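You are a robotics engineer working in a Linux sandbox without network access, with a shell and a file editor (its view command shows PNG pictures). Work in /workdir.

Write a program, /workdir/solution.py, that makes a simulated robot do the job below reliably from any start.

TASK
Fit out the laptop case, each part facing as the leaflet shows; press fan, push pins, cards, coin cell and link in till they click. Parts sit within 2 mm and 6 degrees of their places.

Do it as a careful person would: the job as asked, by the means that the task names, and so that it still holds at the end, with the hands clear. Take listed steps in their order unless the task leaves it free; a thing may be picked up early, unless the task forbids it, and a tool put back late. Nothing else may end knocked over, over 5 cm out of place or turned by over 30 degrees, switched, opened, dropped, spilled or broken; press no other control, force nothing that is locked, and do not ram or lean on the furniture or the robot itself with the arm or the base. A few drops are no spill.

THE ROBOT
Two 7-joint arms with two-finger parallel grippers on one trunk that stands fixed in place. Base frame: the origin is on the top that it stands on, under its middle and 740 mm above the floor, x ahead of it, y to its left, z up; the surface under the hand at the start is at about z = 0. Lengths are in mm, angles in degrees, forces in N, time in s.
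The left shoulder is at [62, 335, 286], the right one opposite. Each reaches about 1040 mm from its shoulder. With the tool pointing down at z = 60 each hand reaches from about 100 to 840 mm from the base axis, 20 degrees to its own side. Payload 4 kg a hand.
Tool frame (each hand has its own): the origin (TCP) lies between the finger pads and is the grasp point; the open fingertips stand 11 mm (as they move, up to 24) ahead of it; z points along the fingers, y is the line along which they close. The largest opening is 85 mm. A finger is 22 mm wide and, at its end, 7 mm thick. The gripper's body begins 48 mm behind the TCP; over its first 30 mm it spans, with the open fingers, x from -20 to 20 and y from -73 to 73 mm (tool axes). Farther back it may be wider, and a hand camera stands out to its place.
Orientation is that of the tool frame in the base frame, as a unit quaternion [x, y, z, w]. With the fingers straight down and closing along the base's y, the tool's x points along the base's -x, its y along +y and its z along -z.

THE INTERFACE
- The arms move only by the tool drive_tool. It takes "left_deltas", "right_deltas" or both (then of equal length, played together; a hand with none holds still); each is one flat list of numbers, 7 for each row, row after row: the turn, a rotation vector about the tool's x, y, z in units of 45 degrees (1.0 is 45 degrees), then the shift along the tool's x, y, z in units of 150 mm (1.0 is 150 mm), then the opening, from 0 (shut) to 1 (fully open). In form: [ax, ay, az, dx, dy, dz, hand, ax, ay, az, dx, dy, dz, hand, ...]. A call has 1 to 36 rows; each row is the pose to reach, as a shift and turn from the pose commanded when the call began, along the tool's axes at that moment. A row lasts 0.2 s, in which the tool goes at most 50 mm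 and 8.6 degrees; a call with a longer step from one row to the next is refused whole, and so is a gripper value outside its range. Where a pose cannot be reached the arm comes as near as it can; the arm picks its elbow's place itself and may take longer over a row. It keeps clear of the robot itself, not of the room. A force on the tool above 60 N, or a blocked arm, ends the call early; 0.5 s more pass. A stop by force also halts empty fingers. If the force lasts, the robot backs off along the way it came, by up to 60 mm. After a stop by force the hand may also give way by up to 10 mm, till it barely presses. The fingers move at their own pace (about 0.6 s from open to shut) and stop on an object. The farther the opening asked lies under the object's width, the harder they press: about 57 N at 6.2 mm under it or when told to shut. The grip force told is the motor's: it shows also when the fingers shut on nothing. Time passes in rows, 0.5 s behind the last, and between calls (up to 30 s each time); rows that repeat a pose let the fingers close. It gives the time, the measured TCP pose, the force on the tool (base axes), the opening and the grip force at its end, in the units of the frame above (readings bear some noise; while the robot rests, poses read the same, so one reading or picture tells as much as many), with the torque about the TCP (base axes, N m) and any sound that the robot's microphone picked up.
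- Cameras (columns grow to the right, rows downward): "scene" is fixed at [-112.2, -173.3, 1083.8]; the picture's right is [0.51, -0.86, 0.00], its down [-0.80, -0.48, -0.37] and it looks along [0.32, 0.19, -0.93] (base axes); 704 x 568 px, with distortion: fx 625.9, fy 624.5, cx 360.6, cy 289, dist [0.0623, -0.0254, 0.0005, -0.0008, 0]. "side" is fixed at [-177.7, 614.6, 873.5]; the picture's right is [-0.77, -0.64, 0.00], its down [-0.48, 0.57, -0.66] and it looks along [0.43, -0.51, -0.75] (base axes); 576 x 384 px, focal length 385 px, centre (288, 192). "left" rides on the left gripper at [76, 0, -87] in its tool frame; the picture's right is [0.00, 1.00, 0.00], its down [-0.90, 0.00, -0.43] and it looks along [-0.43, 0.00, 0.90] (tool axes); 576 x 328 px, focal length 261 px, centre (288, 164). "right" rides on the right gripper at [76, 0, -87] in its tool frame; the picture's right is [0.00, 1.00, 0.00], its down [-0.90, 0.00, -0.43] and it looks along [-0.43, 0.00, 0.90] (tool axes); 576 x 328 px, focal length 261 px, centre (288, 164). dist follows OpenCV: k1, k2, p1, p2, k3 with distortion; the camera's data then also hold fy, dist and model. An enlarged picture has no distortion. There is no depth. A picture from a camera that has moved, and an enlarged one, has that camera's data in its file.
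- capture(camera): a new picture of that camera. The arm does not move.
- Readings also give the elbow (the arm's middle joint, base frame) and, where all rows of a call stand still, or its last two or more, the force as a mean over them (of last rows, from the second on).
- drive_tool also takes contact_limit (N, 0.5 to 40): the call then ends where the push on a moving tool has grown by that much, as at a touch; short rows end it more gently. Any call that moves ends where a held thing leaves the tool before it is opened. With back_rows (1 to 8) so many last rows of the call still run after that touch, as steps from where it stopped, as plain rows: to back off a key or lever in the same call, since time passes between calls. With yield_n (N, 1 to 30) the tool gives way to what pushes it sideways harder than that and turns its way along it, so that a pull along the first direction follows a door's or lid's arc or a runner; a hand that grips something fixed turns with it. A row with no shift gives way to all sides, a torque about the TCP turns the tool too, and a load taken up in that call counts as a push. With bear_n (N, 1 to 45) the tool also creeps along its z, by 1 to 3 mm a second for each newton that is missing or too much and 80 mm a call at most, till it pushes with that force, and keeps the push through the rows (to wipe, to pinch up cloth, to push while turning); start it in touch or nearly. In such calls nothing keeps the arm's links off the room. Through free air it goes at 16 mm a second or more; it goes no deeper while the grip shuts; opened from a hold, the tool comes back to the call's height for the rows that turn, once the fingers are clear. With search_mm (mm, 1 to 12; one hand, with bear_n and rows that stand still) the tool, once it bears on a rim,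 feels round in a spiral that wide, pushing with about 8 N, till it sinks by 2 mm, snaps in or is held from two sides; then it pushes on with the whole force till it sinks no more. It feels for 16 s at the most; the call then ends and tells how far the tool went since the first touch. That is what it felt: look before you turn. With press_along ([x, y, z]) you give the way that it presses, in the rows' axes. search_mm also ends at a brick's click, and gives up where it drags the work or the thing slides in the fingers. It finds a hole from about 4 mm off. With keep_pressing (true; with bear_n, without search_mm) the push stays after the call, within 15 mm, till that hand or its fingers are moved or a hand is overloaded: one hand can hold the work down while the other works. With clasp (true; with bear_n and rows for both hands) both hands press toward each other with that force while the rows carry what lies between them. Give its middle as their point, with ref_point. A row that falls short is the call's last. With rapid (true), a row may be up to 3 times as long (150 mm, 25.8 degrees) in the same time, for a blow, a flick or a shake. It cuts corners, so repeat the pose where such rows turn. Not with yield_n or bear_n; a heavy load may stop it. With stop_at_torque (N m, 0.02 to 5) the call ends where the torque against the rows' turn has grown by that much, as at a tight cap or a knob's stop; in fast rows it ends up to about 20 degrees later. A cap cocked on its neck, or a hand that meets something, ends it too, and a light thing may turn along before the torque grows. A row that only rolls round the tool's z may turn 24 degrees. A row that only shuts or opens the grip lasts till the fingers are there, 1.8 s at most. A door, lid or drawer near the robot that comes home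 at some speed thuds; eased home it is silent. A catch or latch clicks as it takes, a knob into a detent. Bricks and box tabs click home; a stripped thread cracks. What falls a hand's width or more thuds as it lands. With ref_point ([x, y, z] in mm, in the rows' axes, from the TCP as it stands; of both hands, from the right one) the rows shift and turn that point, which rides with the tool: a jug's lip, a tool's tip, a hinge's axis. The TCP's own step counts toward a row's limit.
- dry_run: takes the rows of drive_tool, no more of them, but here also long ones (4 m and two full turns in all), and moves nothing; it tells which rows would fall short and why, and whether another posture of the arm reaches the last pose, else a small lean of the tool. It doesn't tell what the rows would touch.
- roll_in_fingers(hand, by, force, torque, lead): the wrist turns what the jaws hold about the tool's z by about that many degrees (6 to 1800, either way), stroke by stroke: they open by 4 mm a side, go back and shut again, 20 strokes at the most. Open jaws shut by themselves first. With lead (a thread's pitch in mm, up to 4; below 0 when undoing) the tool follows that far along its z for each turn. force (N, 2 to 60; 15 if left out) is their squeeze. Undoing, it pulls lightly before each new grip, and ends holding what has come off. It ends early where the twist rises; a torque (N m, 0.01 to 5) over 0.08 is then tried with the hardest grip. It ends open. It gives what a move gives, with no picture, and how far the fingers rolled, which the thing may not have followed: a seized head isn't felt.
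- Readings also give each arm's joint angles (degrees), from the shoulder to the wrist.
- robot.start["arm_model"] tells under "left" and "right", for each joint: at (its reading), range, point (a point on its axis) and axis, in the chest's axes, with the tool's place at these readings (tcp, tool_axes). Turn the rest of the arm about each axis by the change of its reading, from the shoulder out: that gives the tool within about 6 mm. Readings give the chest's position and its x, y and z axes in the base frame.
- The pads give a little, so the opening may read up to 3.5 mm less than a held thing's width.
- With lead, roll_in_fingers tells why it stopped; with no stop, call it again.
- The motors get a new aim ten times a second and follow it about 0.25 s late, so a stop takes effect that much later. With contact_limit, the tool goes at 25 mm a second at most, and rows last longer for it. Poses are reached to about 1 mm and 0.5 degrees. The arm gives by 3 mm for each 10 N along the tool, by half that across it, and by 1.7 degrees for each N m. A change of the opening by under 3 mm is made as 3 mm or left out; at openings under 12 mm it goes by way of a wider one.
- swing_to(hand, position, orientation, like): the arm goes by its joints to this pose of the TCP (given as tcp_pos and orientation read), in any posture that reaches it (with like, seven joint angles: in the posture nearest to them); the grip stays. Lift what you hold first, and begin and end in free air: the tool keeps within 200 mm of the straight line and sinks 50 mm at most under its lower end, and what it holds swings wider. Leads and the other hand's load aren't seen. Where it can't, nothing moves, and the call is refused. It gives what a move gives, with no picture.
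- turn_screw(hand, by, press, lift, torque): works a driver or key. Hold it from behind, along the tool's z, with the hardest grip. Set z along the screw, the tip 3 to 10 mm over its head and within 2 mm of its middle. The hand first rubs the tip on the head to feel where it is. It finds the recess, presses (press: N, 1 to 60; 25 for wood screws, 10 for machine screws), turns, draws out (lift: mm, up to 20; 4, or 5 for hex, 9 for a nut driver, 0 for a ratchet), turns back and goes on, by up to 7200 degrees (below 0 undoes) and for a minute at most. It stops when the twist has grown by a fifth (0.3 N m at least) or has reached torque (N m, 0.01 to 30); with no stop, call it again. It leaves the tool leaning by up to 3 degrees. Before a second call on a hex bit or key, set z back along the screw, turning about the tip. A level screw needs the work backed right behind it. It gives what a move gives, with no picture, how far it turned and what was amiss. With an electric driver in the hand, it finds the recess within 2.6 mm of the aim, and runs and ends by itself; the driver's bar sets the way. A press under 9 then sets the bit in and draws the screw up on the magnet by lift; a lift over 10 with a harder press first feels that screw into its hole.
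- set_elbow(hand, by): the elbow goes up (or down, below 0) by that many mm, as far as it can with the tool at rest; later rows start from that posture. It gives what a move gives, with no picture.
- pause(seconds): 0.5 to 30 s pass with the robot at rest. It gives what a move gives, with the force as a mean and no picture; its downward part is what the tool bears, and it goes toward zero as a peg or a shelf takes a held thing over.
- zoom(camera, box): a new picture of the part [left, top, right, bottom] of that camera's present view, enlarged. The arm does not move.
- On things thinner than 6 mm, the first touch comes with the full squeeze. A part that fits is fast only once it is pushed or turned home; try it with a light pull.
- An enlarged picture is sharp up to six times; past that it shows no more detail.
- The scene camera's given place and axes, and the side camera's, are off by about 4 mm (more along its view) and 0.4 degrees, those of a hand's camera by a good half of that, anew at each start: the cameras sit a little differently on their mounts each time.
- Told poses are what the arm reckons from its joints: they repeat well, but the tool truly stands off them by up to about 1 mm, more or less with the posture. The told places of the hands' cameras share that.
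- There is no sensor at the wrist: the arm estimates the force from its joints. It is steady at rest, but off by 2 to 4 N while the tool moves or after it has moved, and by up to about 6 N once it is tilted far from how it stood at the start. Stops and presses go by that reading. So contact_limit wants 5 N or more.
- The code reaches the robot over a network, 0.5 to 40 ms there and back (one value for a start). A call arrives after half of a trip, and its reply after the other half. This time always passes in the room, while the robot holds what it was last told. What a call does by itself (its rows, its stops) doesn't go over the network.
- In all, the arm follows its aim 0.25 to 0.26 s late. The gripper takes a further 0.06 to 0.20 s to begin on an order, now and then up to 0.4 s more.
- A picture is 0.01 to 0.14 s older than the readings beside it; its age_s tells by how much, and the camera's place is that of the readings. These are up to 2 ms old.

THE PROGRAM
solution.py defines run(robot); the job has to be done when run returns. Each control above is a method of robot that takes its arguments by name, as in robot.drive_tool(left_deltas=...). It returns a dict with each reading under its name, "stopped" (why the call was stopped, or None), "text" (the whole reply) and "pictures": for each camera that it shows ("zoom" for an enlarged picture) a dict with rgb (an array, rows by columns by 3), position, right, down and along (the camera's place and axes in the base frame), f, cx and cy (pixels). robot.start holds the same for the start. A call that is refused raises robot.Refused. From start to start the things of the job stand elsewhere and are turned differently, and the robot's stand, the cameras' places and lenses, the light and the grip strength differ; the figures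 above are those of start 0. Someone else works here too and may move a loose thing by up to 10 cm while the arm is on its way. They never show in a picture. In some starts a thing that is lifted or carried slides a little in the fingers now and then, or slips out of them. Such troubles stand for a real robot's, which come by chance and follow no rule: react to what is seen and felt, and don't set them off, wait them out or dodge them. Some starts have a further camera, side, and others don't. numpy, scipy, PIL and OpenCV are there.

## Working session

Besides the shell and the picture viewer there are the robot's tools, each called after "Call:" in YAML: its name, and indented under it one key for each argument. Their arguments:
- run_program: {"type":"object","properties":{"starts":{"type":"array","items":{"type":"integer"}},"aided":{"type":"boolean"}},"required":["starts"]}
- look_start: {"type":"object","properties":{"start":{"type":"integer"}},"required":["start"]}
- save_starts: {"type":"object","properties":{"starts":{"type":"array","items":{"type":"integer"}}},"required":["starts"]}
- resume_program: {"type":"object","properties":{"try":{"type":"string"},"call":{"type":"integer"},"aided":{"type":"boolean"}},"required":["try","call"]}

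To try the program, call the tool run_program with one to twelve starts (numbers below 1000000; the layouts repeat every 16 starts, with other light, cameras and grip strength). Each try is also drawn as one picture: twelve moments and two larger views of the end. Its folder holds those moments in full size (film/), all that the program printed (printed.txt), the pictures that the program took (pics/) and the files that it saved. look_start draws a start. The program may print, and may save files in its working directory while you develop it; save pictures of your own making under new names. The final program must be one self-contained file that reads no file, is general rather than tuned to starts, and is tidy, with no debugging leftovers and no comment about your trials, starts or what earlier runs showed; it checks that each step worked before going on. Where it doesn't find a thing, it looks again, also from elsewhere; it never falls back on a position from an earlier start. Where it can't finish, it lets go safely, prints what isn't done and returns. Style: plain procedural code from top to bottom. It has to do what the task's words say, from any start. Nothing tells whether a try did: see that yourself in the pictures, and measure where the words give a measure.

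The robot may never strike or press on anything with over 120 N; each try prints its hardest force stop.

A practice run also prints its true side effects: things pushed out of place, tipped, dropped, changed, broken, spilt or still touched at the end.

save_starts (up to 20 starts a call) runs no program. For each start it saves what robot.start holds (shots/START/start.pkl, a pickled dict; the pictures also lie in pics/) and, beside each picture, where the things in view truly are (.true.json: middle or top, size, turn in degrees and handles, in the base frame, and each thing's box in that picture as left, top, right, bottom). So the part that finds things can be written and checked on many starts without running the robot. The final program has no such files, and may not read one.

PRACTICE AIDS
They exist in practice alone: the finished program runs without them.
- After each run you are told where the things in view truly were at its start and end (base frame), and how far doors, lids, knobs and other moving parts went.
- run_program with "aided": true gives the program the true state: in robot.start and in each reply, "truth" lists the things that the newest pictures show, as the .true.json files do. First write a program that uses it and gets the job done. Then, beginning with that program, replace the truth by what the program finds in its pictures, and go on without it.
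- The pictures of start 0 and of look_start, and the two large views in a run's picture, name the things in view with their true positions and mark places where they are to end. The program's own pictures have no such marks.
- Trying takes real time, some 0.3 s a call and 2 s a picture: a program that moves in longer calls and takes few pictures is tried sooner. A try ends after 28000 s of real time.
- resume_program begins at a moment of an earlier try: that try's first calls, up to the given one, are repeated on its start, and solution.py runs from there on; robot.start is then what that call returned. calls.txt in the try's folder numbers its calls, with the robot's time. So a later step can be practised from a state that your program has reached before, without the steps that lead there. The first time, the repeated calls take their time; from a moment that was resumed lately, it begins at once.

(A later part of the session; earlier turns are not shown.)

```bash
cd /workdir && cat src/c_arm.py src/d_see.py
```

```text
# ---------------------------------------------------------------- the arms

CAMERA = frame(np.array([[0, -0.9029, -0.4299], [1, 0, 0], [0, -0.4299, 0.9029]]), (76.0, 0.0, -87.0))
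HAND_BALLS = np.array([(0, -50, -58, 24), (0, 0, -62, 22), (0, 50, -58, 24), (0, -25, -100, 34), (0, 25, -100, 34), (-20, 0, -110, 35),
                       (0, 0, -130, 42), (0, 0, -180, 46), (84, 0, -98, 34), (58, -25, -168, 30), (58, 25, -168, 30)], float)
STAND_BALLS = np.array([(0, 0, 10, 52), (0, 0, 50, 45), (45, 0, 85, 36), (0, 0, 90, 38), (-50, 0, 85, 40), (-95, 0, 85, 40)]
                       + [(-0.28 * z + 22, 0, z, 30) for z in range(130, 900, 45)]
                       + [(55, y, z, 58) for y in (-330, 330) for z in range(10, 320, 50)], float)
CLUTTER = 31.0
NOTHING = np.zeros((0, 3))


def act(name, **arguments):
    try:
        S['now'] = {**S['now'], **getattr(S['robot'], name)(**arguments)}
    except S['robot'].Refused as refusal:
        raise Refusal(f'{name} was refused: {refusal}')
    S['clicked'] |= any(line.startswith('heard') and ('snap' in line or 'click' in line) for line in S['now']['text'].split('\n'))
    return S['now']


def tool(hand):
    """The tool's pose, brought in line with the place that the hand's camera told last."""
    return frame(Rotation.from_quat(S['now'][hand + '_orientation']).as_matrix(), S['now'][hand + '_tcp_pos'] + S['bias'][hand])


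def force(hand):
    return np.array(S['now'][hand + '_contact_force'], float)


def joints(hand):
    return np.array(S['now'][hand + '_joint angles'], float)


def opening(hand):
    return S['now'][hand + '_opening']


def shoulder(hand):
    return np.array([60.0, 330.0 * SIDE[hand], 286.0])


def forward(hand, q):
    """The tool's pose, and each joint's place and axis, at these joint angles."""
    arm = S['arm'][hand]
    R, p, points, axes = np.eye(3), S['chest'], [], []
    for at, point, axis, angle in zip(arm['at'], arm['point'], arm['axis'], q):
        points.append(R @ point + p)
        axes.append(R @ axis)
        R = R @ turn(axis, angle - at)
        p = points[-1] - R @ point
    return frame(R @ arm['tool_axes'].T, R @ arm['tcp'] + p), np.array(points), np.array(axes)


def posture(hand, T):
    """Joint angles for a pose with the elbow up, or None where it is out of reach or near a joint's end."""
    wrist = apply(T, (0, 0, -310)) - shoulder(hand)
    if not 248 < norm(wrist) < 715:
        return None
    bend = np.degrees(np.arccos((norm(wrist) ** 2 - 421 ** 2 - 314 ** 2) / (2 * 421 * 314)))
    rise = 90 - climb(unit(wrist)[2]) - climb(314 * np.sin(np.radians(bend)) / norm(wrist))
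    q = np.array([-SIDE[hand] * heading(wrist), rise, 0, bend, 0, 0, 0])
    at, _, axes = forward(hand, q)
    basis = np.c_[np.cross(axes[5], axes[4]), axes[5], axes[4]]
    q[4:] = Rotation.from_matrix(basis.T @ T[:3, :3] @ at[:3, :3].T @ basis).as_euler('ZYZ', degrees=True)
    if abs(q[4]) > 90:
        q[4:] = q[4] + 180, -q[5], q[6] + 180
    for _ in range(8):
        at, points, axes = forward(hand, q)
        miss = np.r_[(T[:3, 3] - at[:3, 3]) / 300, cv2.Rodrigues(T[:3, :3] @ at[:3, :3].T)[0].ravel()]
        if np.abs(miss).max() < 5e-3:
            q, limits = (q + 180) % 360 - 180, S['arm'][hand]['range']
            return q if min((q - limits[:, 0]).min(), (limits[:, 1] - q).min()) > 1.5 and abs(q[6]) < 168 else None
        J = np.c_[np.cross(axes, at[:3, 3] - points) / 300, axes].T * (1, 1, 0.1, 1, 1, 1, 1)
        q = q + np.degrees(J.T @ np.linalg.solve(J @ J.T + 1e-3 * np.eye(6), miss)) * (1, 1, 0.1, 1, 1, 1, 1)
    return None


def hand_balls(T, width=30.0, load=NOTHING):
    """Balls (x, y, z, radius) that hold the hand's body, then the fingers, then the corners of what they hold."""
    fingers = [(x, y * (width / 2 + 3), z, 5) for x in (-7, 7) for y in (-1, 1) for z in (tip_z(width) - 5, -10)]
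    local = np.r_[HAND_BALLS, fingers, level(load, 0)]
    return np.c_[apply(T, local[:, :3]), local[:, 3]]


def arm_balls(hand, q, width=30.0, load=NOTHING):
    """Balls that hold the arm from above the shoulder, and then those of the hand."""
    T, points, _ = forward(hand, q)
    links = np.r_[np.linspace(points[1], points[3], 7)[4:], np.linspace(points[3], points[5], 6)[1:],
                  np.linspace(points[5], points[6], 4)[1:3]]
    return np.r_[level(links, 50), hand_balls(T, width, load)]


def bottom(balls):
    return (balls[:, 2] - balls[:, 3]).min()


def room_for(hand, balls):
    """The least room between these balls and the walls, the leaflet, the robot's stand and the parked arm."""
    P, r = balls[:, :3], balls[:, 3]
    other_base = [(55, -330 * SIDE[hand], z, 70 + 20 * (z > 200)) for z in range(10, 320, 50)]
    fixed = np.r_[STAND_BALLS + (0, 0, 0, 6), other_base, S['parked'][OTHER[hand]] + (0, 0, 0, 25)]
    room = [(norm(P[:, None] - fixed[:, :3], axis=2) - fixed[:, 3]).min(1),
            S['bench'][1, 0] - P[:, 0], P[:, 1] - S['bench'][0, 1] + 30, S['bench'][1, 1] + 30 - P[:, 1]]
    if S['leaflet'] is not None:
        x, y, z = apply(inv(S['leaflet']), P).T
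        room.append(np.max([np.abs(x) - 212, -y, 0.51 * z - 0.86 * y, z - 258], axis=0) - 4)
    return (np.min(room, axis=0) - r).min()


def reachable(hand, poses, width=30.0, load=NOTHING, room=0.0):
    """Whether the arm has room at all these poses and takes them in one and the same way."""
    postures = []
    for T in poses:
        q = posture(hand, T)
        if q is None or any(hand == other and norm(gap(T, U)[:3]) < 70 and norm(gap(T, U)[3:]) < 35 for other, U in S['barred']):
            return False
        balls = arm_balls(hand, q, width, load)
        if room_for(hand, balls) < room or bottom(balls[:len(balls) - len(load) - 8]) < 14:
            return False
        postures.append(q)
    return np.ptp(postures, axis=0).max() < 75


def drive(hand, poses, grip=None, **options):
    """Plays poses as rows of one call; grip is the opening to ask for, in mm. Tells why it was stopped, if it was."""
    S['grip'][hand] = S['grip'][hand] if grip is None else float(np.clip(grip / 85, 0, 1))
    steps = [gap(aim(hand), pose).round(4) for pose in poses]
    rows = [float(v) for d in steps for v in (*(d[3:] / 45), *(d[:3] / 150), S['grip'][hand])]
    act('drive_tool', **{hand + '_deltas': rows}, **options)
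    note_aim(hand, poses[-1])
    return S['now']['stopped']


def aim(hand):
    """The pose that the hand was last told to take; rows count from it."""
    return shift(*S['bias'][hand]) @ S['aim'][hand]


def note_aim(hand, T):
    given_up = S['now']['stopped'] or 'now the measured' in S['now']['text']
    S['aim'][hand] = shift(*-S['bias'][hand]) @ (tool(hand) if given_up else T)


def trim_aim(hand):
    """A hand in free air stands near its aim, so the reading corrects what the aim is thought to be."""
    d = gap(aim(hand), tool(hand))
    S['aim'][hand] = S['aim'][hand] @ nudge(d * (1 if norm(d[:3]) > 1.2 else 0.4))


def move(hand, T, grip=None, step=30.0, **options):
    """Goes straight to a pose."""
    A = aim(hand)
    d = gap(A, T)
    n = int(np.clip(max(norm(d[:3]) / step, norm(d[3:]) / 6) + 1, 1, 35))
    return drive(hand, [A @ nudge(d * min(k / n, 1)) for k in range(1, n + 2)], grip, **options)


def set_fingers(hand, width):
    """Opens or shuts the fingers; a stop by force halts them, so they are then told once more."""
    if drive(hand, [aim(hand)] * 4, width):
        drive(hand, [aim(hand)] * 4, width)


def holding(hand):
    return S['now'][hand + '_gripper_force'] > 4 and opening(hand) > 3


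def sweep(one, other):
    """The largest turn of a joint between two postures; the last joint counts less."""
    return (np.abs(other - one) * (1, 1, 1, 1, 1, 1, 0.4)).max(-1)


def swing(hand, T, q):
    """Goes by the joints, in stretches short enough to be taken as they are."""
    stretches = np.linspace(joints(hand), q, int(sweep(joints(hand), q) / 50) + 2)
    for before, like in zip(stretches, stretches[1:]):
        if sweep(joints(hand), before) > 8:
            raise Refusal('the arm took another posture')
        pose = T if sweep(like, q) < 0.01 else forward(hand, like)[0]
        act('swing_to', hand=hand, position=(pose[:3, 3] - S['bias'][hand]).tolist(), like=like.tolist(),
            orientation=Rotation.from_matrix(pose[:3, :3]).as_quat().tolist())
        note_aim(hand, pose)
        if S['now']['stopped']:
            raise Failed('stopped on the way')


def glide(hand, q):
    """Follows the way of a swing row by row, for where the robot finds no way of its own. Tells whether the arm kept up."""
    poses = [forward(hand, like)[0] for like in np.linspace(joints(hand), q, int(sweep(joints(hand), q)) + 2)[1:]]
    for k in range(0, len(poses), 24):
        rows = poses[k:k + 24]
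        if drive(hand, rows):
            raise Failed('stopped on the way')
        if norm(gap(tool(hand), rows[-1])) > 8:
            return False
    return True


def lifted(hand, T, load):
    """A pose raised until the hand and its load pass over all that lies on the bench."""
    return raised(T, max(CLUTTER + 4 - bottom(hand_balls(T, opening(hand), load)), 0))


def folded(hand, angle):
    """A pose high above the arm's base, from which the arm can turn any way."""
    return shift(*shoulder(hand)) @ rz(angle) @ shift(190, 0, 170) @ pointing(0)


def stations(hand, end, load):
    """Poses through which a way to a pose may lead: at places between, turned in ways between, low and high."""
    start, middle = tool(hand), shoulder(hand) * (1, 1, 0)
    A, B = start[:3, 3], end[:3, 3]
    turns = [forward(hand, q)[0] for q in np.linspace(joints(hand), posture(hand, end), 4)]
    turns += [pointing(heading(T[:, 1]) + 90) for T in (start, end)]
    places = [*np.linspace(A, B, 4), middle + (230, -130 * SIDE[hand], 0), middle + (200, -270 * SIDE[hand], 0)]
    places += [middle + 250 * unit((P - middle) * (1, 1, 0)) for P in (A, B)]
    drawn_in = [folded(hand, heading(P - middle)) for P in (A, B)] + [raised(T, up) for T in (start, end) for up in (45, 150)]
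    return drawn_in + [raised(lifted(hand, frame(T[:3, :3], place * (1, 1, 0)), load), up)
                       for T, place, up in product(turns, places, (0, 15, 90, 260))]


def toll(hand, one, other, load, pinched=0.0):
    """What a swing costs: its time, and more where there is little room or a load is carried high.
    pinched is the lack of room that is put up with, since the arm has it already."""
    postures = np.linspace(one, other, int(sweep(one, other) / 3) + 3)[1:]
    room, highs = 25, []
    for q in np.r_[postures[len(postures) // 2:], postures[:len(postures) // 2]]:
        balls = arm_balls(hand, q, opening(hand), load)
        room = min(room, room_for(hand, balls))
        if room < -pinched or bottom(balls) < CLUTTER:
            return np.inf
        highs.append(bottom(balls[-len(load):]) - CLUTTER if len(load) else 0)
    return (1.5 + sweep(one, other) / 25) * (1 + np.mean(highs) / 20) + (25 - room) / 5


def route(hand, end, load, refused):
    """A cheap clear way to a pose as a list of (pose, joint angles), or None.
    Swings are tried only as they come up; the longer that takes, the more the tried ones are preferred."""
    stops = [(None, joints(hand)), (end, posture(hand, end))]
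    if stops[1][1] is None:
        return None
    if not refused and toll(hand, stops[0][1], stops[1][1], load) < 4.5 + sweep(stops[0][1], stops[1][1]) / 20:
        return stops[1:]
    for T in stations(hand, end, load):
        q = posture(hand, T)
        if q is not None and min(sweep(q, other) for _, other in stops) > 1.5 and toll(hand, q, q, load) < np.inf:
            stops.append((T, q))
    Q = np.array([q for _, q in stops])
    high = np.array([bottom(arm_balls(hand, q, 30, load)[-len(load):]) - CLUTTER if len(load) else 0 for q in Q]).clip(0)
    costs = (1.5 + sweep(Q[:, None], Q) / 25) * (1 + (high[:, None] + high) / 40)
    for one, other in refused:
        costs[np.ix_(sweep(Q, one) < 12, sweep(Q, other) < 12)] = np.inf
    known = np.zeros(costs.shape, bool)
    pinched = max(1 - room_for(hand, arm_balls(hand, Q[0], opening(hand), load)), 0)
    while known.sum() < 2500:
        doubt = np.where(known, 1, 1 + (known.sum() / 500) ** 2)
        before, way = dijkstra(costs * doubt, indices=0, return_predecessors=True)[1], [1]
        while way[0] > 0:
            way.insert(0, before[way[0]])
        if way[0] < 0:
            return None
        if known[way[:-1], way[1:]].all():
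            return [stops[k] for k in way[1:]]
        for i, j in zip(way, way[1:]):
            if not known[i, j]:
                costs[i, j], known[i, j] = toll(hand, Q[i], Q[j], load, pinched * (i == 0)), True
    return None


def cross(hand, end, load):
    """Takes the arm over the bench to a pose. Tells whether there was a way."""
    refused = []
    while len(refused) < 4:
        way = route(hand, end, load, refused)
        if way is None:
            break
        try:
            for pose, q in way:
                swing(hand, pose, q)
                if sweep(joints(hand), q) > 8 and pose is not way[-1][0]:
                    raise Refusal('the arm took another posture')
            return True
        except Refusal:
            refused.append((joints(hand), q))
    way = route(hand, end, load, []) if refused else None
    return way is not None and all(glide(hand, q) for _, q in way)


def travel(hand, T, load=NOTHING):
    """Goes to a pose: up, across and down, with the other arm parked. A pose that it cannot come to is barred."""
    if not S['idle'][OTHER[hand]]:
        park(OTHER[hand])
    S['idle'][hand] = False
    start = lifted(hand, aim(hand), load)
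    if start[2, 3] > aim(hand)[2, 3] + 1 and move(hand, start, step=12):
        raise Failed('stopped on the way up')
    there = cross(hand, lifted(hand, T, load), load)
    if there and norm(gap(aim(hand), T)) > 1 and move(hand, T, step=12):
        raise Failed('stopped on the way down')
    if not there or norm(gap(tool(hand), T)) > 6:
        S['barred'].append((hand, T))
        raise Failed('there is no clear way')


def parking(hand):
    """The folded pose that is turned as far outward as the walls allow."""
    for angle in (90, 70, 50, 30, 10, -10):
        T = folded(hand, SIDE[hand] * angle)
        P = arm_balls(hand, posture(hand, T))
        if (SIDE[hand] * (P[:, 1] - S['bench'][int(hand == 'left'), 1]) + P[:, 3]).max() < 0:
            break
    return T


def park(hand):
    other, S['idle'][OTHER[hand]] = S['idle'][OTHER[hand]], True
    try:
        travel(hand, parking(hand))
    finally:
        S['idle'][OTHER[hand]] = other
    S['idle'][hand] = True


def set_bench(corners):
    """Notes the bench's least and greatest x and y, and where the arms then park."""
    S['bench'] = np.array(corners, float)
    S['parked'] = {hand: arm_balls(hand, posture(hand, parking(hand))) for hand in SIDE}
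    S['idle'] = {hand: norm(gap(tool(hand), parking(hand))) < 10 for hand in SIDE}


def wake(robot):
    arms = {hand: {key: np.array(value, float) for key, value in robot.start['arm_model'][hand].items()} for hand in SIDE}
    for arm in arms.values():
        arm['axis'] = unit(arm['axis'])
    S.clear()
    S.update(robot=robot, now=robot.start, arm=arms, chest=np.array(robot.start['chest position'], float), leaflet=None,
             case=None, grip=dict.fromkeys(SIDE, 1.0), fix=dict.fromkeys(SIDE, np.eye(4)), bias=dict.fromkeys(SIDE, np.zeros(3)),
             white={}, views=[], things=[], doubted=[], barred=[], missed=[], placed={}, load=None, clicked=False,
             latched=set(), random=np.random.default_rng(0))
    S['aim'] = {hand: tool(hand) for hand in SIDE}
    set_bench([(-100, -430), (650, 430)])


# ---------------------------------------------------------------- pictures and fitting

def project(view, P):
    c = (P - view['T'][:3, 3]) @ view['T'][:3, :3]
    return c[..., :2] / np.maximum(c[..., 2:], 1) * view['f'] + view['c']


def inside(view, uv, margin=3):
    return ((uv > margin) & (uv < np.array(view['rgb'].shape[1::-1]) - 1 - margin)).all(-1)


def sample(image, uv):
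    uv = np.float32(uv)
    return cv2.remap(image, uv[..., 0], uv[..., 1], cv2.INTER_LINEAR, borderMode=cv2.BORDER_REPLICATE)


def in_case():
    """The case and what has been put in: (shape, pose in the case's frame)."""
    return [(SHAPES['case'], np.eye(4))] + [(SHAPES[STEPS[k][0]], T) for k, T in S['placed'].items()]


def scenery():
    """What is known to stand about and may hide things: (shape, pose)."""
    leaflet = [] if S['leaflet'] is None else [(SHAPES['leaflet'], S['leaflet'])]
    return leaflet + ([] if S['case'] is None else [(shape, S['case'] @ T) for shape, T in in_case()])


def make_view(hand, picture):
    camera = frame(Rotation.from_matrix(np.c_[picture['right'], picture['down'], picture['along']]).as_matrix(), picture['position'])
    at, rgb = camera @ inv(CAMERA), cv2.GaussianBlur(np.float32(picture['rgb']), (0, 0), 0.8)
    S['bias'][hand] = at[:3, 3] - S['now'][hand + '_tcp_pos']
    trim_aim(hand)
    return dict(T=camera @ S['fix'][hand], f=picture['f'], c=np.array([picture['cx'], picture['cy']]) - 0.5, hand=hand, tool=at,
                rgb=rgb, changed=np.ones(rgb.shape[:2], np.float32), grain=max(0.75 * np.median(np.abs(rgb[::3, 2:] - rgb[::3, :-2])), 0.3),
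                blockers=[(model(finger_solids(opening(hand))), at)] + scenery())


def zoom(hand, middle, half_width):
    half = np.clip(half_width, 48, 288) * np.array([1, 164 / 288])
    middle = np.clip(middle, half, (576, 328) - half)
    box_ = [float(v) for v in (*(middle - half), *(middle + half))]
    return make_view(hand, act('zoom', camera=hand, box=box_)['pictures']['zoom'])


def look(hand, points, margin=8.0):
    """The most enlarged picture that holds these points, with a margin in mm."""
    camera = dict(T=tool(hand) @ CAMERA @ S['fix'][hand], f=261.4, c=np.array([288, 164]))
    uv = np.clip(project(camera, points), 0, (576, 328))
    half = np.ptp(uv, axis=0) / 2 + margin * camera['f'] / norm(points.mean(0) - camera['T'][:3, 3])
    return zoom(hand, (uv.min(0) + uv.max(0)) / 2, max(half[0], half[1] * 288 / 164))


def edge_points(shape, eye, spacing):
    """Points on those edges of a shape that show toward the eye, and the edges' directions, in the shape's frame."""
    e = shape['edges']
    to_eye = eye - e[:, :3]
    one, other = (e[:, 6:9] * to_eye).sum(1) > 0, (e[:, 9:12] * to_eye).sum(1) > 0
    shown = np.flatnonzero((one != other) | (one & other & (e[:, 12] > 0)))
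    along = e[shown, 3:6] - e[shown, :3]
    length = norm(np.cross(along, unit(to_eye[shown])), axis=1) + 1e-9
    ends = np.cumsum(length)
    at = np.arange(spacing / 2, ends[-1], spacing)
    k = np.searchsorted(ends, at)
    return e[shown[k], 3:6] - along[k] * ((ends[k] - at) / length[k])[:, None], unit(along[k])


def seen_points(shape, T, view, most=900):
    eye = view['T'][:3, 3]
    spacing = 4 * max(norm(apply(T, shape['points'].mean(0)) - eye), 100) / view['f']
    points, along = edge_points(shape, apply(inv(T), eye), spacing)
    keep = np.flatnonzero(inside(view, project(view, apply(T, points)), 6))
    keep = keep[np.linspace(0, len(keep) - 1, min(len(keep), most)).astype(int)]
    for other, pose in [(shape, T)] + [b for b in view['blockers'] if b[0] is not shape]:
        keep = keep[~hidden(other, pose, apply(T, points[keep]), eye)] if len(keep) else keep
    return points[keep], along[keep]


def find_edges(view, P, along, reach):
    """Looks across each projected edge for the likeliest step in colour: normals, offsets in pixels and weights."""
    uv = project(view, P)
    tangent = unit(project(view, P + 0.1 * along) - uv)
    normal = tangent[:, ::-1] * (1, -1)
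    t = np.arange(-np.ceil(2.5 * reach) - 2, np.ceil(2.5 * reach) + 2.1, 0.5)
    across = uv[:, None] + t[:, None] * normal[:, None]
    profile = sum(sample(view['rgb'], across + side * tangent[:, None]) for side in (-2, 0, 2)) / 3
    step = norm(profile[:, 4:] - profile[:, :-4], axis=2) / 3.46
    mid, t = step[:, 1:-1], t[3:-3]
    strength = mid ** 2 / (mid ** 2 + (3 * view['grain'] + 0.5) ** 2) * (mid / (mid + 10)) ** 0.3
    strength *= (mid >= step[:, :-2]) & (mid > step[:, 2:])
    k, rows = (strength * np.exp(-0.5 * (t / reach) ** 2)).argmax(1), np.arange(len(P))
    a, b, c = step[rows, k], step[rows, k + 1], step[rows, k + 2]
    offset = t[k] + 0.25 * np.clip((c - a) / np.maximum(2 * b - a - c, 1e-6), -1, 1)
    return normal, offset, strength[rows, k] * inside(view, uv)


def pixel_rates(view, P, normal):
    """How far each point's picture moves along its normal for a shift of the point by 1 mm along x, y and z."""
    R = view['T'][:3, :3]
    c = (P - view['T'][:3, 3]) @ R
    return (np.c_[normal, -(normal * c[:, :2]).sum(1) / c[:, 2]] * view['f'] / c[:, 2:]) @ R.T


def fit(shape, T, views, spread, reach=1.5, prior=None):
    """Refines a shape's pose until its edges lie on the pictures' edges.

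    spread: how far it may stray from the prior (3 shifts, 3 turns); reach: the first search width in mm.
    Gives the pose and the share of its edges that each picture bears out."""
    prior = T if prior is None else prior
    stiffness = 1 / np.asarray(spread, float) ** 2
    for n, width in enumerate(np.r_[reach, reach, np.geomspace(reach, 0.15, 6), 0.15]):
        if n % 3 == 0:
            samples = [seen_points(shape, T, view) for view in views]
        H, g, shares = np.diag(stiffness), stiffness * gap(T, prior), []
        for view, (points, along) in zip(views, samples):
            if len(points) < 12:
                shares.append(0.0)
                continue
            P = apply(T, points)
            scale = view['f'] / norm(P.mean(0) - view['T'][:3, 3])
            pixels = max(width * scale, 1.0)
            normal, offset, weight = find_edges(view, P, along @ T[:3, :3].T, pixels)
            shares.append(float(np.mean(np.minimum(weight / 0.5, 1) * (np.abs(offset) < max(1.0, 0.3 * scale)))))
            rate = pixel_rates(view, P, normal) @ T[:3, :3]
            J = np.c_[rate, np.radians(np.cross(points, rate))]
            weight = weight / (1 + (offset / pixels) ** 2) ** 2
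            weight = weight * min(1.0, 20 / (weight.sum() + 1e-9)) / max(0.7, 0.2 * scale) ** 2
            H, g = H + J.T @ (J * weight[:, None]), g + J.T @ (weight * offset)
        T = T @ nudge(np.linalg.solve(H, g))
    return T, np.array(shares)
```

```bash
cd /workdir && cat src/e_find.py
```

```text
# ---------------------------------------------------------------- finding things

# The ranges of brightness, of red against green and of blue against green that each colour takes.
TINTS = dict(black=((0, -0.1, -0.1), (0.6, 0.1, 0.1)), dark=((0, -0.15, -0.1), (0.9, 0.15, 0.12)),
             white=((0.5, -0.08, -0.12), (2, 0.08, 0.06)), metal=((0.2, -0.08, -0.08), (2, 0.1, 0.08)),
             green=((0, -1, -1), (1.1, -0.06, -0.06)), blue=((0, -1, 0.04), (1.1, 0, 1)), red=((0, 0.1, -0.1), (1.1, 1, 0.1)),
             orange=((0, 0.1, -1), (1.1, 1, -0.06)), yellow=((0.3, -0.2, -1), (1.3, 0.3, -0.05)))
ALIKE_AFTER = dict(speaker=180, touchpad=180, link=180, coin=90)
ON_SIDE = dict(speaker=[ry(90)], hinge=[rx(90), rx(-90)], link=[rx(90)])
TRAY, PAD = 6.0, 13.0
PIXELS = np.dstack(np.meshgrid(np.arange(576.0), np.arange(328.0)))


def rays(view, uv):
    return np.concatenate([(uv - view['c']) / view['f'], np.ones_like(uv[..., :1])], -1) @ view['T'][:3, :3].T


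def ground(view, uv, z):
    """Where the pixels' rays meet the level z."""
    eye, along = view['T'][:3, 3], rays(view, np.asarray(uv, float))
    return eye + along * (z - eye[2]) / np.minimum(along[..., 2:], -0.05)


def tint(view, rgb):
    r, g, b = np.moveaxis(rgb / S['white'][view['hand']], -1, 0)
    bright = (r + g + b) / 3
    return np.stack([bright, (r - g) / (bright + 0.2), (b - g) / (bright + 0.2)], -1)


def floor_level(view, uv):
    """How high the ground is at these pixels, going by its colour: the green mat, a pale tray or something else."""
    bright, red, blue = np.moveaxis(tint(view, sample(view['rgb'], uv)), -1, 0)
    mat = (red < -0.09) & (blue > red) & (blue < 0.03) & (bright < 0.65)
    return np.where(inside(view, uv), np.where(mat, 0, np.where(red < 0.09, TRAY, PAD)), np.inf)


def changes(old, new):
    """The surroundings of all that differs between two pictures from the same place, as a mask."""
    before, square = sample(old['rgb'], project(old, ground(new, PIXELS, 12))), np.ones((3, 3))
    before *= np.median((new['rgb'] + 1) / (before + 1))
    excess = np.maximum(cv2.erode(before, square) - new['rgb'], new['rgb'] - cv2.dilate(before, square))
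    differs = ((excess - 0.06 * before).max(2) > 4 + 4 * new['grain']) & inside(new, PIXELS)
    return cv2.dilate(np.float32(cv2.blur(np.float32(differs), (5, 5)) > 0.2), np.ones((9, 9)))


def shows(view, rgb, colour):
    """How well these pixels pass for a colour, from 0 to 1."""
    seen = tint(view, rgb)
    return np.exp(-(((seen - np.clip(seen, *TINTS[colour])) / (0.12, 0.04, 0.04)) ** 2).sum(-1))


def colours_at(shape, T, view, uv):
    """The colours that a shape at this pose has at these pixels; 'none' beside it."""
    eye = view['T'][:3, 3]
    enter, leave = crossings(shape, apply(inv(T), eye + rays(view, uv) * 1.3 * norm(T[:3, 3] - eye)), apply(inv(T), eye))
    names = np.array([s['colour'] for s in shape['solids']])[np.where(enter < leave, leave, 0).argmax(1)]
    return np.where((enter < leave).any(1), names, 'none')


def colour_match(shape, T, view):
    """How well the picture's colours agree with those of a shape at this pose, from 0 to 1."""
    outline = project(view, apply(T, shape['points']))
    uv = np.mgrid[0:1:24j, 0:1:24j].reshape(2, -1).T * np.ptp(outline, axis=0) + outline.min(0)
    names, seen = colours_at(shape, T, view, uv), sample(view['rgb'], uv[None])[0]
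    hit = inside(view, uv) & np.isin(names, list(TINTS))
    return sum(shows(view, seen[hit & (names == name)], name).sum() for name in set(names[hit])) / max(hit.sum(), 1)


def edge_field(image, grain, weight=1.0):
    """The directions of an image's edges as doubled angles; strong edges all count the same."""
    gx, gy = (cv2.Sobel(image, cv2.CV_32F, *axis) / 8 for axis in ((1, 0), (0, 1)))
    field = np.stack([(gx * gx - gy * gy).mean(2), (2 * gx * gy).mean(2)], -1)
    return cv2.GaussianBlur(np.float32(field * (weight / (norm(field, axis=2) + (grain + 1.5) ** 2))[..., None]), (0, 0), 0.7)


def agreement(field, points, along):
    """For each cell of an edge field, how well it bears out edges at these points from there, with these directions."""
    cells, angle = np.round(points).astype(int), 2 * np.arctan2(along[:, 1], along[:, 0])
    half = np.abs(cells).max()
    pattern = np.zeros((2 * half + 1, 2 * half + 1, 2), np.float32)
    np.add.at(pattern, (cells[:, 1] + half, cells[:, 0] + half), -np.c_[np.cos(angle), np.sin(angle)] / len(cells))
    return cv2.matchTemplate(cv2.copyMakeBorder(field, half, half, half, half, cv2.BORDER_CONSTANT), pattern, cv2.TM_CCORR)


def outline_of(name, T, eye, spacing):
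    """The points on a part's edges that an eye sees with nothing in the way, and the edges' directions."""
    points, along = edge_points(SHAPES[name], apply(inv(T), eye), spacing)
    shown = ~hidden(SHAPES[name], T, apply(T, points), eye)
    return apply(T, points[shown]), along[shown] @ T[:3, :3].T


def plan_view(view, z, pitch, area):
    """The picture's edge field on the level z as seen from above, and the x and y of its first cell."""
    corners = ground(view, [(0, 0), (576, 0), (0, 328), (576, 328)], z)[:, :2]
    low, high = np.maximum(corners.min(0), area[0]), np.minimum(corners.max(0), area[1])
    if (high - low).min() < 8 * pitch:
        return None, low
    x, y = np.meshgrid(np.arange(low[0], high[0], pitch), np.arange(low[1], high[1], pitch))
    uv = project(view, np.stack([x, y, np.full_like(x, z)], -1))
    blur = max(0.4 * pitch * view['f'] / (view['T'][2, 3] - z), 0.3)
    top = sample(cv2.GaussianBlur(view['rgb'], (0, 0), blur), uv)
    return edge_field(top, view['grain'], inside(view, uv) * sample(view['changed'], uv)), low


def stances(name, fallen=False):
    """The ways in which a thing rests on the level z = 0, each with the angle after which it looks the same.
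    One that has fallen may lie on its back or its side."""
    if name == 'pin':
        return [(shift(-2, 0, 5.5), 360), (shift(0, 0, 8) @ ry(90), 1)]
    others = [(raised(R, -lowest(name, R)), 360) for R in [rx(180)] + ON_SIDE.get(name, []) if fallen]
    return [(raised(np.eye(4), 3 * (name == 'sink')), ALIKE_AFTER.get(name, 360))] + others


def matches(name, view, area, z, pitch, most, fallen=False, yaws=None):
    """The best places for a shape's outline in a picture: (score, pose), were its top at the level z."""
    field, low = plan_view(view, z, pitch, area)
    found = []
    for stance, period in stances(name, fallen) if field is not None else []:
        points, along = outline_of(name, stance, np.array([0, 0, 3000.0]), pitch * 0.7)
        radius = norm(points[:, :2], axis=1).max() / pitch
        best, best_yaw = np.zeros(field.shape[:2]), np.zeros(field.shape[:2])
        for yaw in np.arange(0, period, min(150 / radius, 20)) if yaws is None else yaws:
            score = agreement(field, apply(rz(yaw), points)[:, :2] / pitch, apply(rz(yaw), along))
            best, best_yaw = np.maximum(best, score), np.where(score > best, yaw, best_yaw)
        rows, columns = np.nonzero((best == cv2.dilate(best, np.ones((9, 9)))) & (best > 0.15))
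        for k in np.argsort(-best[rows, columns])[:most]:
            r, c = rows[k], columns[k]
            place = shift(*(low + np.array([c, r]) * pitch), z - np.median(points[:, 2]))
            found.append((best[r, c], place @ rz(best_yaw[r, c]) @ stance))
    return sorted(found, key=lambda match: -match[0])


def all_turns(name):
    """The ways in which a fallen part may be turned, in coarse steps."""
    if name == 'pin':
        return [rz(yaw) @ ry(slant) for slant in (0, -30, 30) for yaw in range(0, 360, 20)] + [ry(90), ry(-90)]
    period = ALIKE_AFTER.get(name, 360)
    slants = [rx(slant) @ rz(way) for slant in (20, 45, 68, 90, 112, 135, 160) for way in range(0, period, 45 if abs(slant - 90) > 40 else 90)]
    return [rz(yaw) @ slant for slant in [np.eye(4), rx(180)] + slants for yaw in range(0, 360, 12)]


def pose_matches(name, point, views):
    """The best poses for a part whose middle is near a point: every turn is tried at every place around, in all pictures.
    Its edges have to show there, and the colour of each of its bodies."""
    shape, cell, fields, found = SHAPES[name], max(size_of(name) / 45, 0.5), [], []
    places = np.mgrid[-16:17, -16:17, 2:32].reshape(3, -1).T * (max(cell, 1), max(cell, 1), 1) + point * (1, 1, 0)
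    for view in views:
        pitch = cell * view['f'] / norm(point - view['T'][:3, 3])
        small = cv2.resize(cv2.GaussianBlur(view['rgb'], (0, 0), 0.3 * pitch), None, fx=1 / pitch, fy=1 / pitch)
        tints = {colour: cv2.GaussianBlur(np.float32(shows(view, small, colour)), (0, 0), 4 if name == 'pin' else 1) for colour in TINTS}
        fields.append((pitch, edge_field(small, view['grain']), tints, np.float32(project(view, places)[None] + 0.5) / pitch - 0.5))
    for R in all_turns(name):
        T, score = shift(*point) @ R @ shift(*-middle_of(name)), 0
        for view, (pitch, field, tints, uv) in zip(views, fields):
            points, along = outline_of(name, T, view['T'][:3, 3], 0.8 * cell)
            middle, at, bodies = (project(view, P) for P in (point, points, apply(T, middles(shape))))
            tinted = [sample(tints[colour], uv + np.float32(body - middle) / pitch)[0]
                      for body, colour in zip(bodies, colours_at(shape, T, view, bodies)) if colour in tints]
            edged = agreement(field, (at - middle) / pitch, project(view, points + 0.1 * along) - at)
            score += sample(edged, uv)[0] * sum(tinted) / max(len(tinted), 1)
        found.append((score.max(), shift(*places[score.argmax()] - point) @ T))
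    return [T for _, T in sorted(found, key=lambda match: -match[0])[:12 if name == 'pin' else 40]]


def middles(shape):
    return np.array([body['points'].mean(0) for body in shape['solids']])


def middle_of(name):
    points = SHAPES[name]['points']
    return np.array([4.0, 0, 0]) if name == 'pin' else (points.min(0) + points.max(0)) / 2


def tumbled(name, T):
    return name != 'pin' and lean(T) > 50


def lowest(name, T):
    return apply(T, SHAPES[name]['points'])[:, 2].min()


def slid(T, view, z):
    """A pose moved along the camera's ray until its origin has risen by z."""
    along = T[:3, 3] - view['T'][:3, 3]
    return shift(*(along * z / along[2])) @ T


def looseness(name, mm, tilt):
    """The spread for a fit: a pin may not roll, since nothing shows it."""
    return (*mm, 0.01, tilt, 10) if name == 'pin' else (*mm, tilt, tilt, 6)


def likeness(name, T, views, shares):
    """How well edges and colours bear out a pose, from 0 to 1. A plain back is easily mistaken, so it counts less."""
    borne_out = np.mean([share * colour_match(SHAPES[name], T, view) for view, share in zip(views, shares)])
    return float(borne_out * (0.85 if tumbled(name, T) else 1))


def size_of(name):
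    return np.ptp(SHAPES[name]['points'], axis=0).max()


def overlap(name, T, other, U):
    """How much of the smaller of two parts the other one covers, seen from above."""
    outlines = [cv2.convexHull(np.float32(apply(pose, SHAPES[part]['points'])[:, :2])) for part, pose in ((name, T), (other, U))]
    return cv2.intersectConvexConvex(*outlines)[0] / min(map(cv2.contourArea, outlines))


def ringed(T, view):
    """For what share of the ways out from a pin's head the picture gets darker, as it does all round a true pin."""
    spokes = level(circle(0, 0, 1), 0)[:, None] * np.arange(0, 9, 0.5)[:, None]
    bright = sample(view['rgb'], project(view, apply(T, (4, 0, 0)) + spokes)).mean(2) + 1
    return np.clip((1 - bright[:, 9:].min(1) / bright[:, :6].mean()) / 0.08, 0, 1).mean()


def sightings(name, views, wanted, fallen):
    """Where a part may lie in these pictures, best first: (score, pose, picture). One that has fallen may lean."""
    rough, most = [], 90 if name == 'pin' and not fallen else 14
    for view in views:
        pitch = max(min(size_of(name) / 32, 3), 0.9 * view['T'][2, 3] / view['f'], 0.6)
        rough += [(score, T, view) for score, T in matches(name, view, S['bench'], 14, pitch, most, fallen) if wanted(T) and not any(
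            hidden(shape, pose, raised(T, 3)[None, :3, 3], view['T'][:3, 3])[0]
            for shape, pose in ((SHAPES['leaflet'], S['leaflet']), (SHAPES['stand'], np.eye(4)), view['blockers'][0]))]
    rough = [(score * (0.15 + colour_match(SHAPES[name], T, view)), T, view) for score, T, view in rough]
    found, spread = [], looseness(name, (4, 4, 4), 10 if fallen or name == 'sink' else 1.5)
    slants = [np.eye(4)] + [rx(28), rx(-28), ry(28), ry(-28)] * (fallen and name != 'pin')
    for _, T, view in sorted(rough, key=lambda match: -match[0])[:most]:
        fits = [fit(SHAPES[name], slid(T @ slant, view, z - lowest(name, T @ slant)), [view], spread, 2) for z in (0, PAD) for slant in slants]
        T, shares = max(fits, key=lambda result: result[1][0])
        whole = inside(view, project(view, apply(T, edge_points(SHAPES[name], apply(inv(T), view['T'][:3, 3]), 1)[0]))).mean()
        found.append((likeness(name, T, [view], shares) * min(whole + 0.15, 1) * (ringed(T, view) ** 2 if name == 'pin' else 1), T, view))
    found.sort(key=lambda match: -match[0])
    return [one for k, one in enumerate(found) if all(overlap(name, one[1], name, other[1]) < 0.1 for other in found[:k])]


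def to_hole(point, view):
    """The way from a point on the heat sink to the dark round hole near it; none if the fingers or the held pin hide it."""
    ways = level(np.mgrid[-10:10.1:0.25, -10:10.1:0.25].reshape(2, -1).T, 0)
    radius = norm(ways, axis=1).reshape(81, 81)
    covered = [hidden(shape, T, point + ways, view['T'][:3, 3]) for shape, T in (view['blockers'][0], view['blockers'][-1])]
    shown = cv2.erode(np.float32(~np.any(covered, axis=0)).reshape(81, 81), np.ones((3, 3)))
    bright, means = np.log(sample(view['rgb'], project(view, point + ways).reshape(81, 81, 2)).mean(2) + 8), []
    for patch in (radius < 2.3, (radius > 2.8) & (radius < 3.8)):
        seen, total = (cv2.filter2D(image, -1, np.float32(patch / patch.sum())) for image in (shown, bright * shown))
        means.append(np.where(seen > 0.4, total / (seen + 1e-6), np.nan))
    contrast = np.nan_to_num(means[1] - means[0]) * (radius < 6)
    return ways[contrast.argmax()] * (contrast.max() > 0.9)


def find_case(views):
    rough = [(*match, view) for view in views for match in matches('case', view, S['bench'], 12, 2.5, 2, yaws=np.arange(-104, -75, 2))]
    fits = [fit(SHAPES['case'], slid(T, view, -T[2, 3]), [view], (6, 6, 0.05, 0.01, 0.01, 2), 3) for _, T, view in rough]
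    return max(((shares[0], T) for T, shares in fits), key=lambda result: result[0], default=(0, None))


def find_leaflet(views):
    """Seeks the pose behind the case at which the leaflet's outline has paper inside it and none outside."""
    def outline(grow):
        along = np.linspace(0.05, 0.95, 12)
        return apply(rx(59.3), [(424 * t - 212, -grow, 0) for t in along] + [(u * (212 + grow), 298 * t, 0) for t in along for u in (-1, 1)])

    def contrast(poses, view):
        pale = []
        for grow in (-5, 5):
            uv = project(view, outline(grow) @ poses[:, :3, :3].transpose(0, 2, 1) + poses[:, None, :3, 3])
            pale.append(np.where(inside(view, uv), np.minimum(sample(view['rgb'], uv).min(-1) / S['white'][view['hand']].min(), 0.6), np.nan))
        return np.nansum(pale[0] - pale[1], axis=1)

    poses = np.array([S['case'] @ shift(x, y, 0) @ rz(yaw)
                      for x in range(-150, 151, 6) for y in range(125, 290, 5) for yaw in range(-18, 19, 3)])
    score = sum(contrast(poses, view) for view in views)
    return score.max(), poses[score.argmax()]
```

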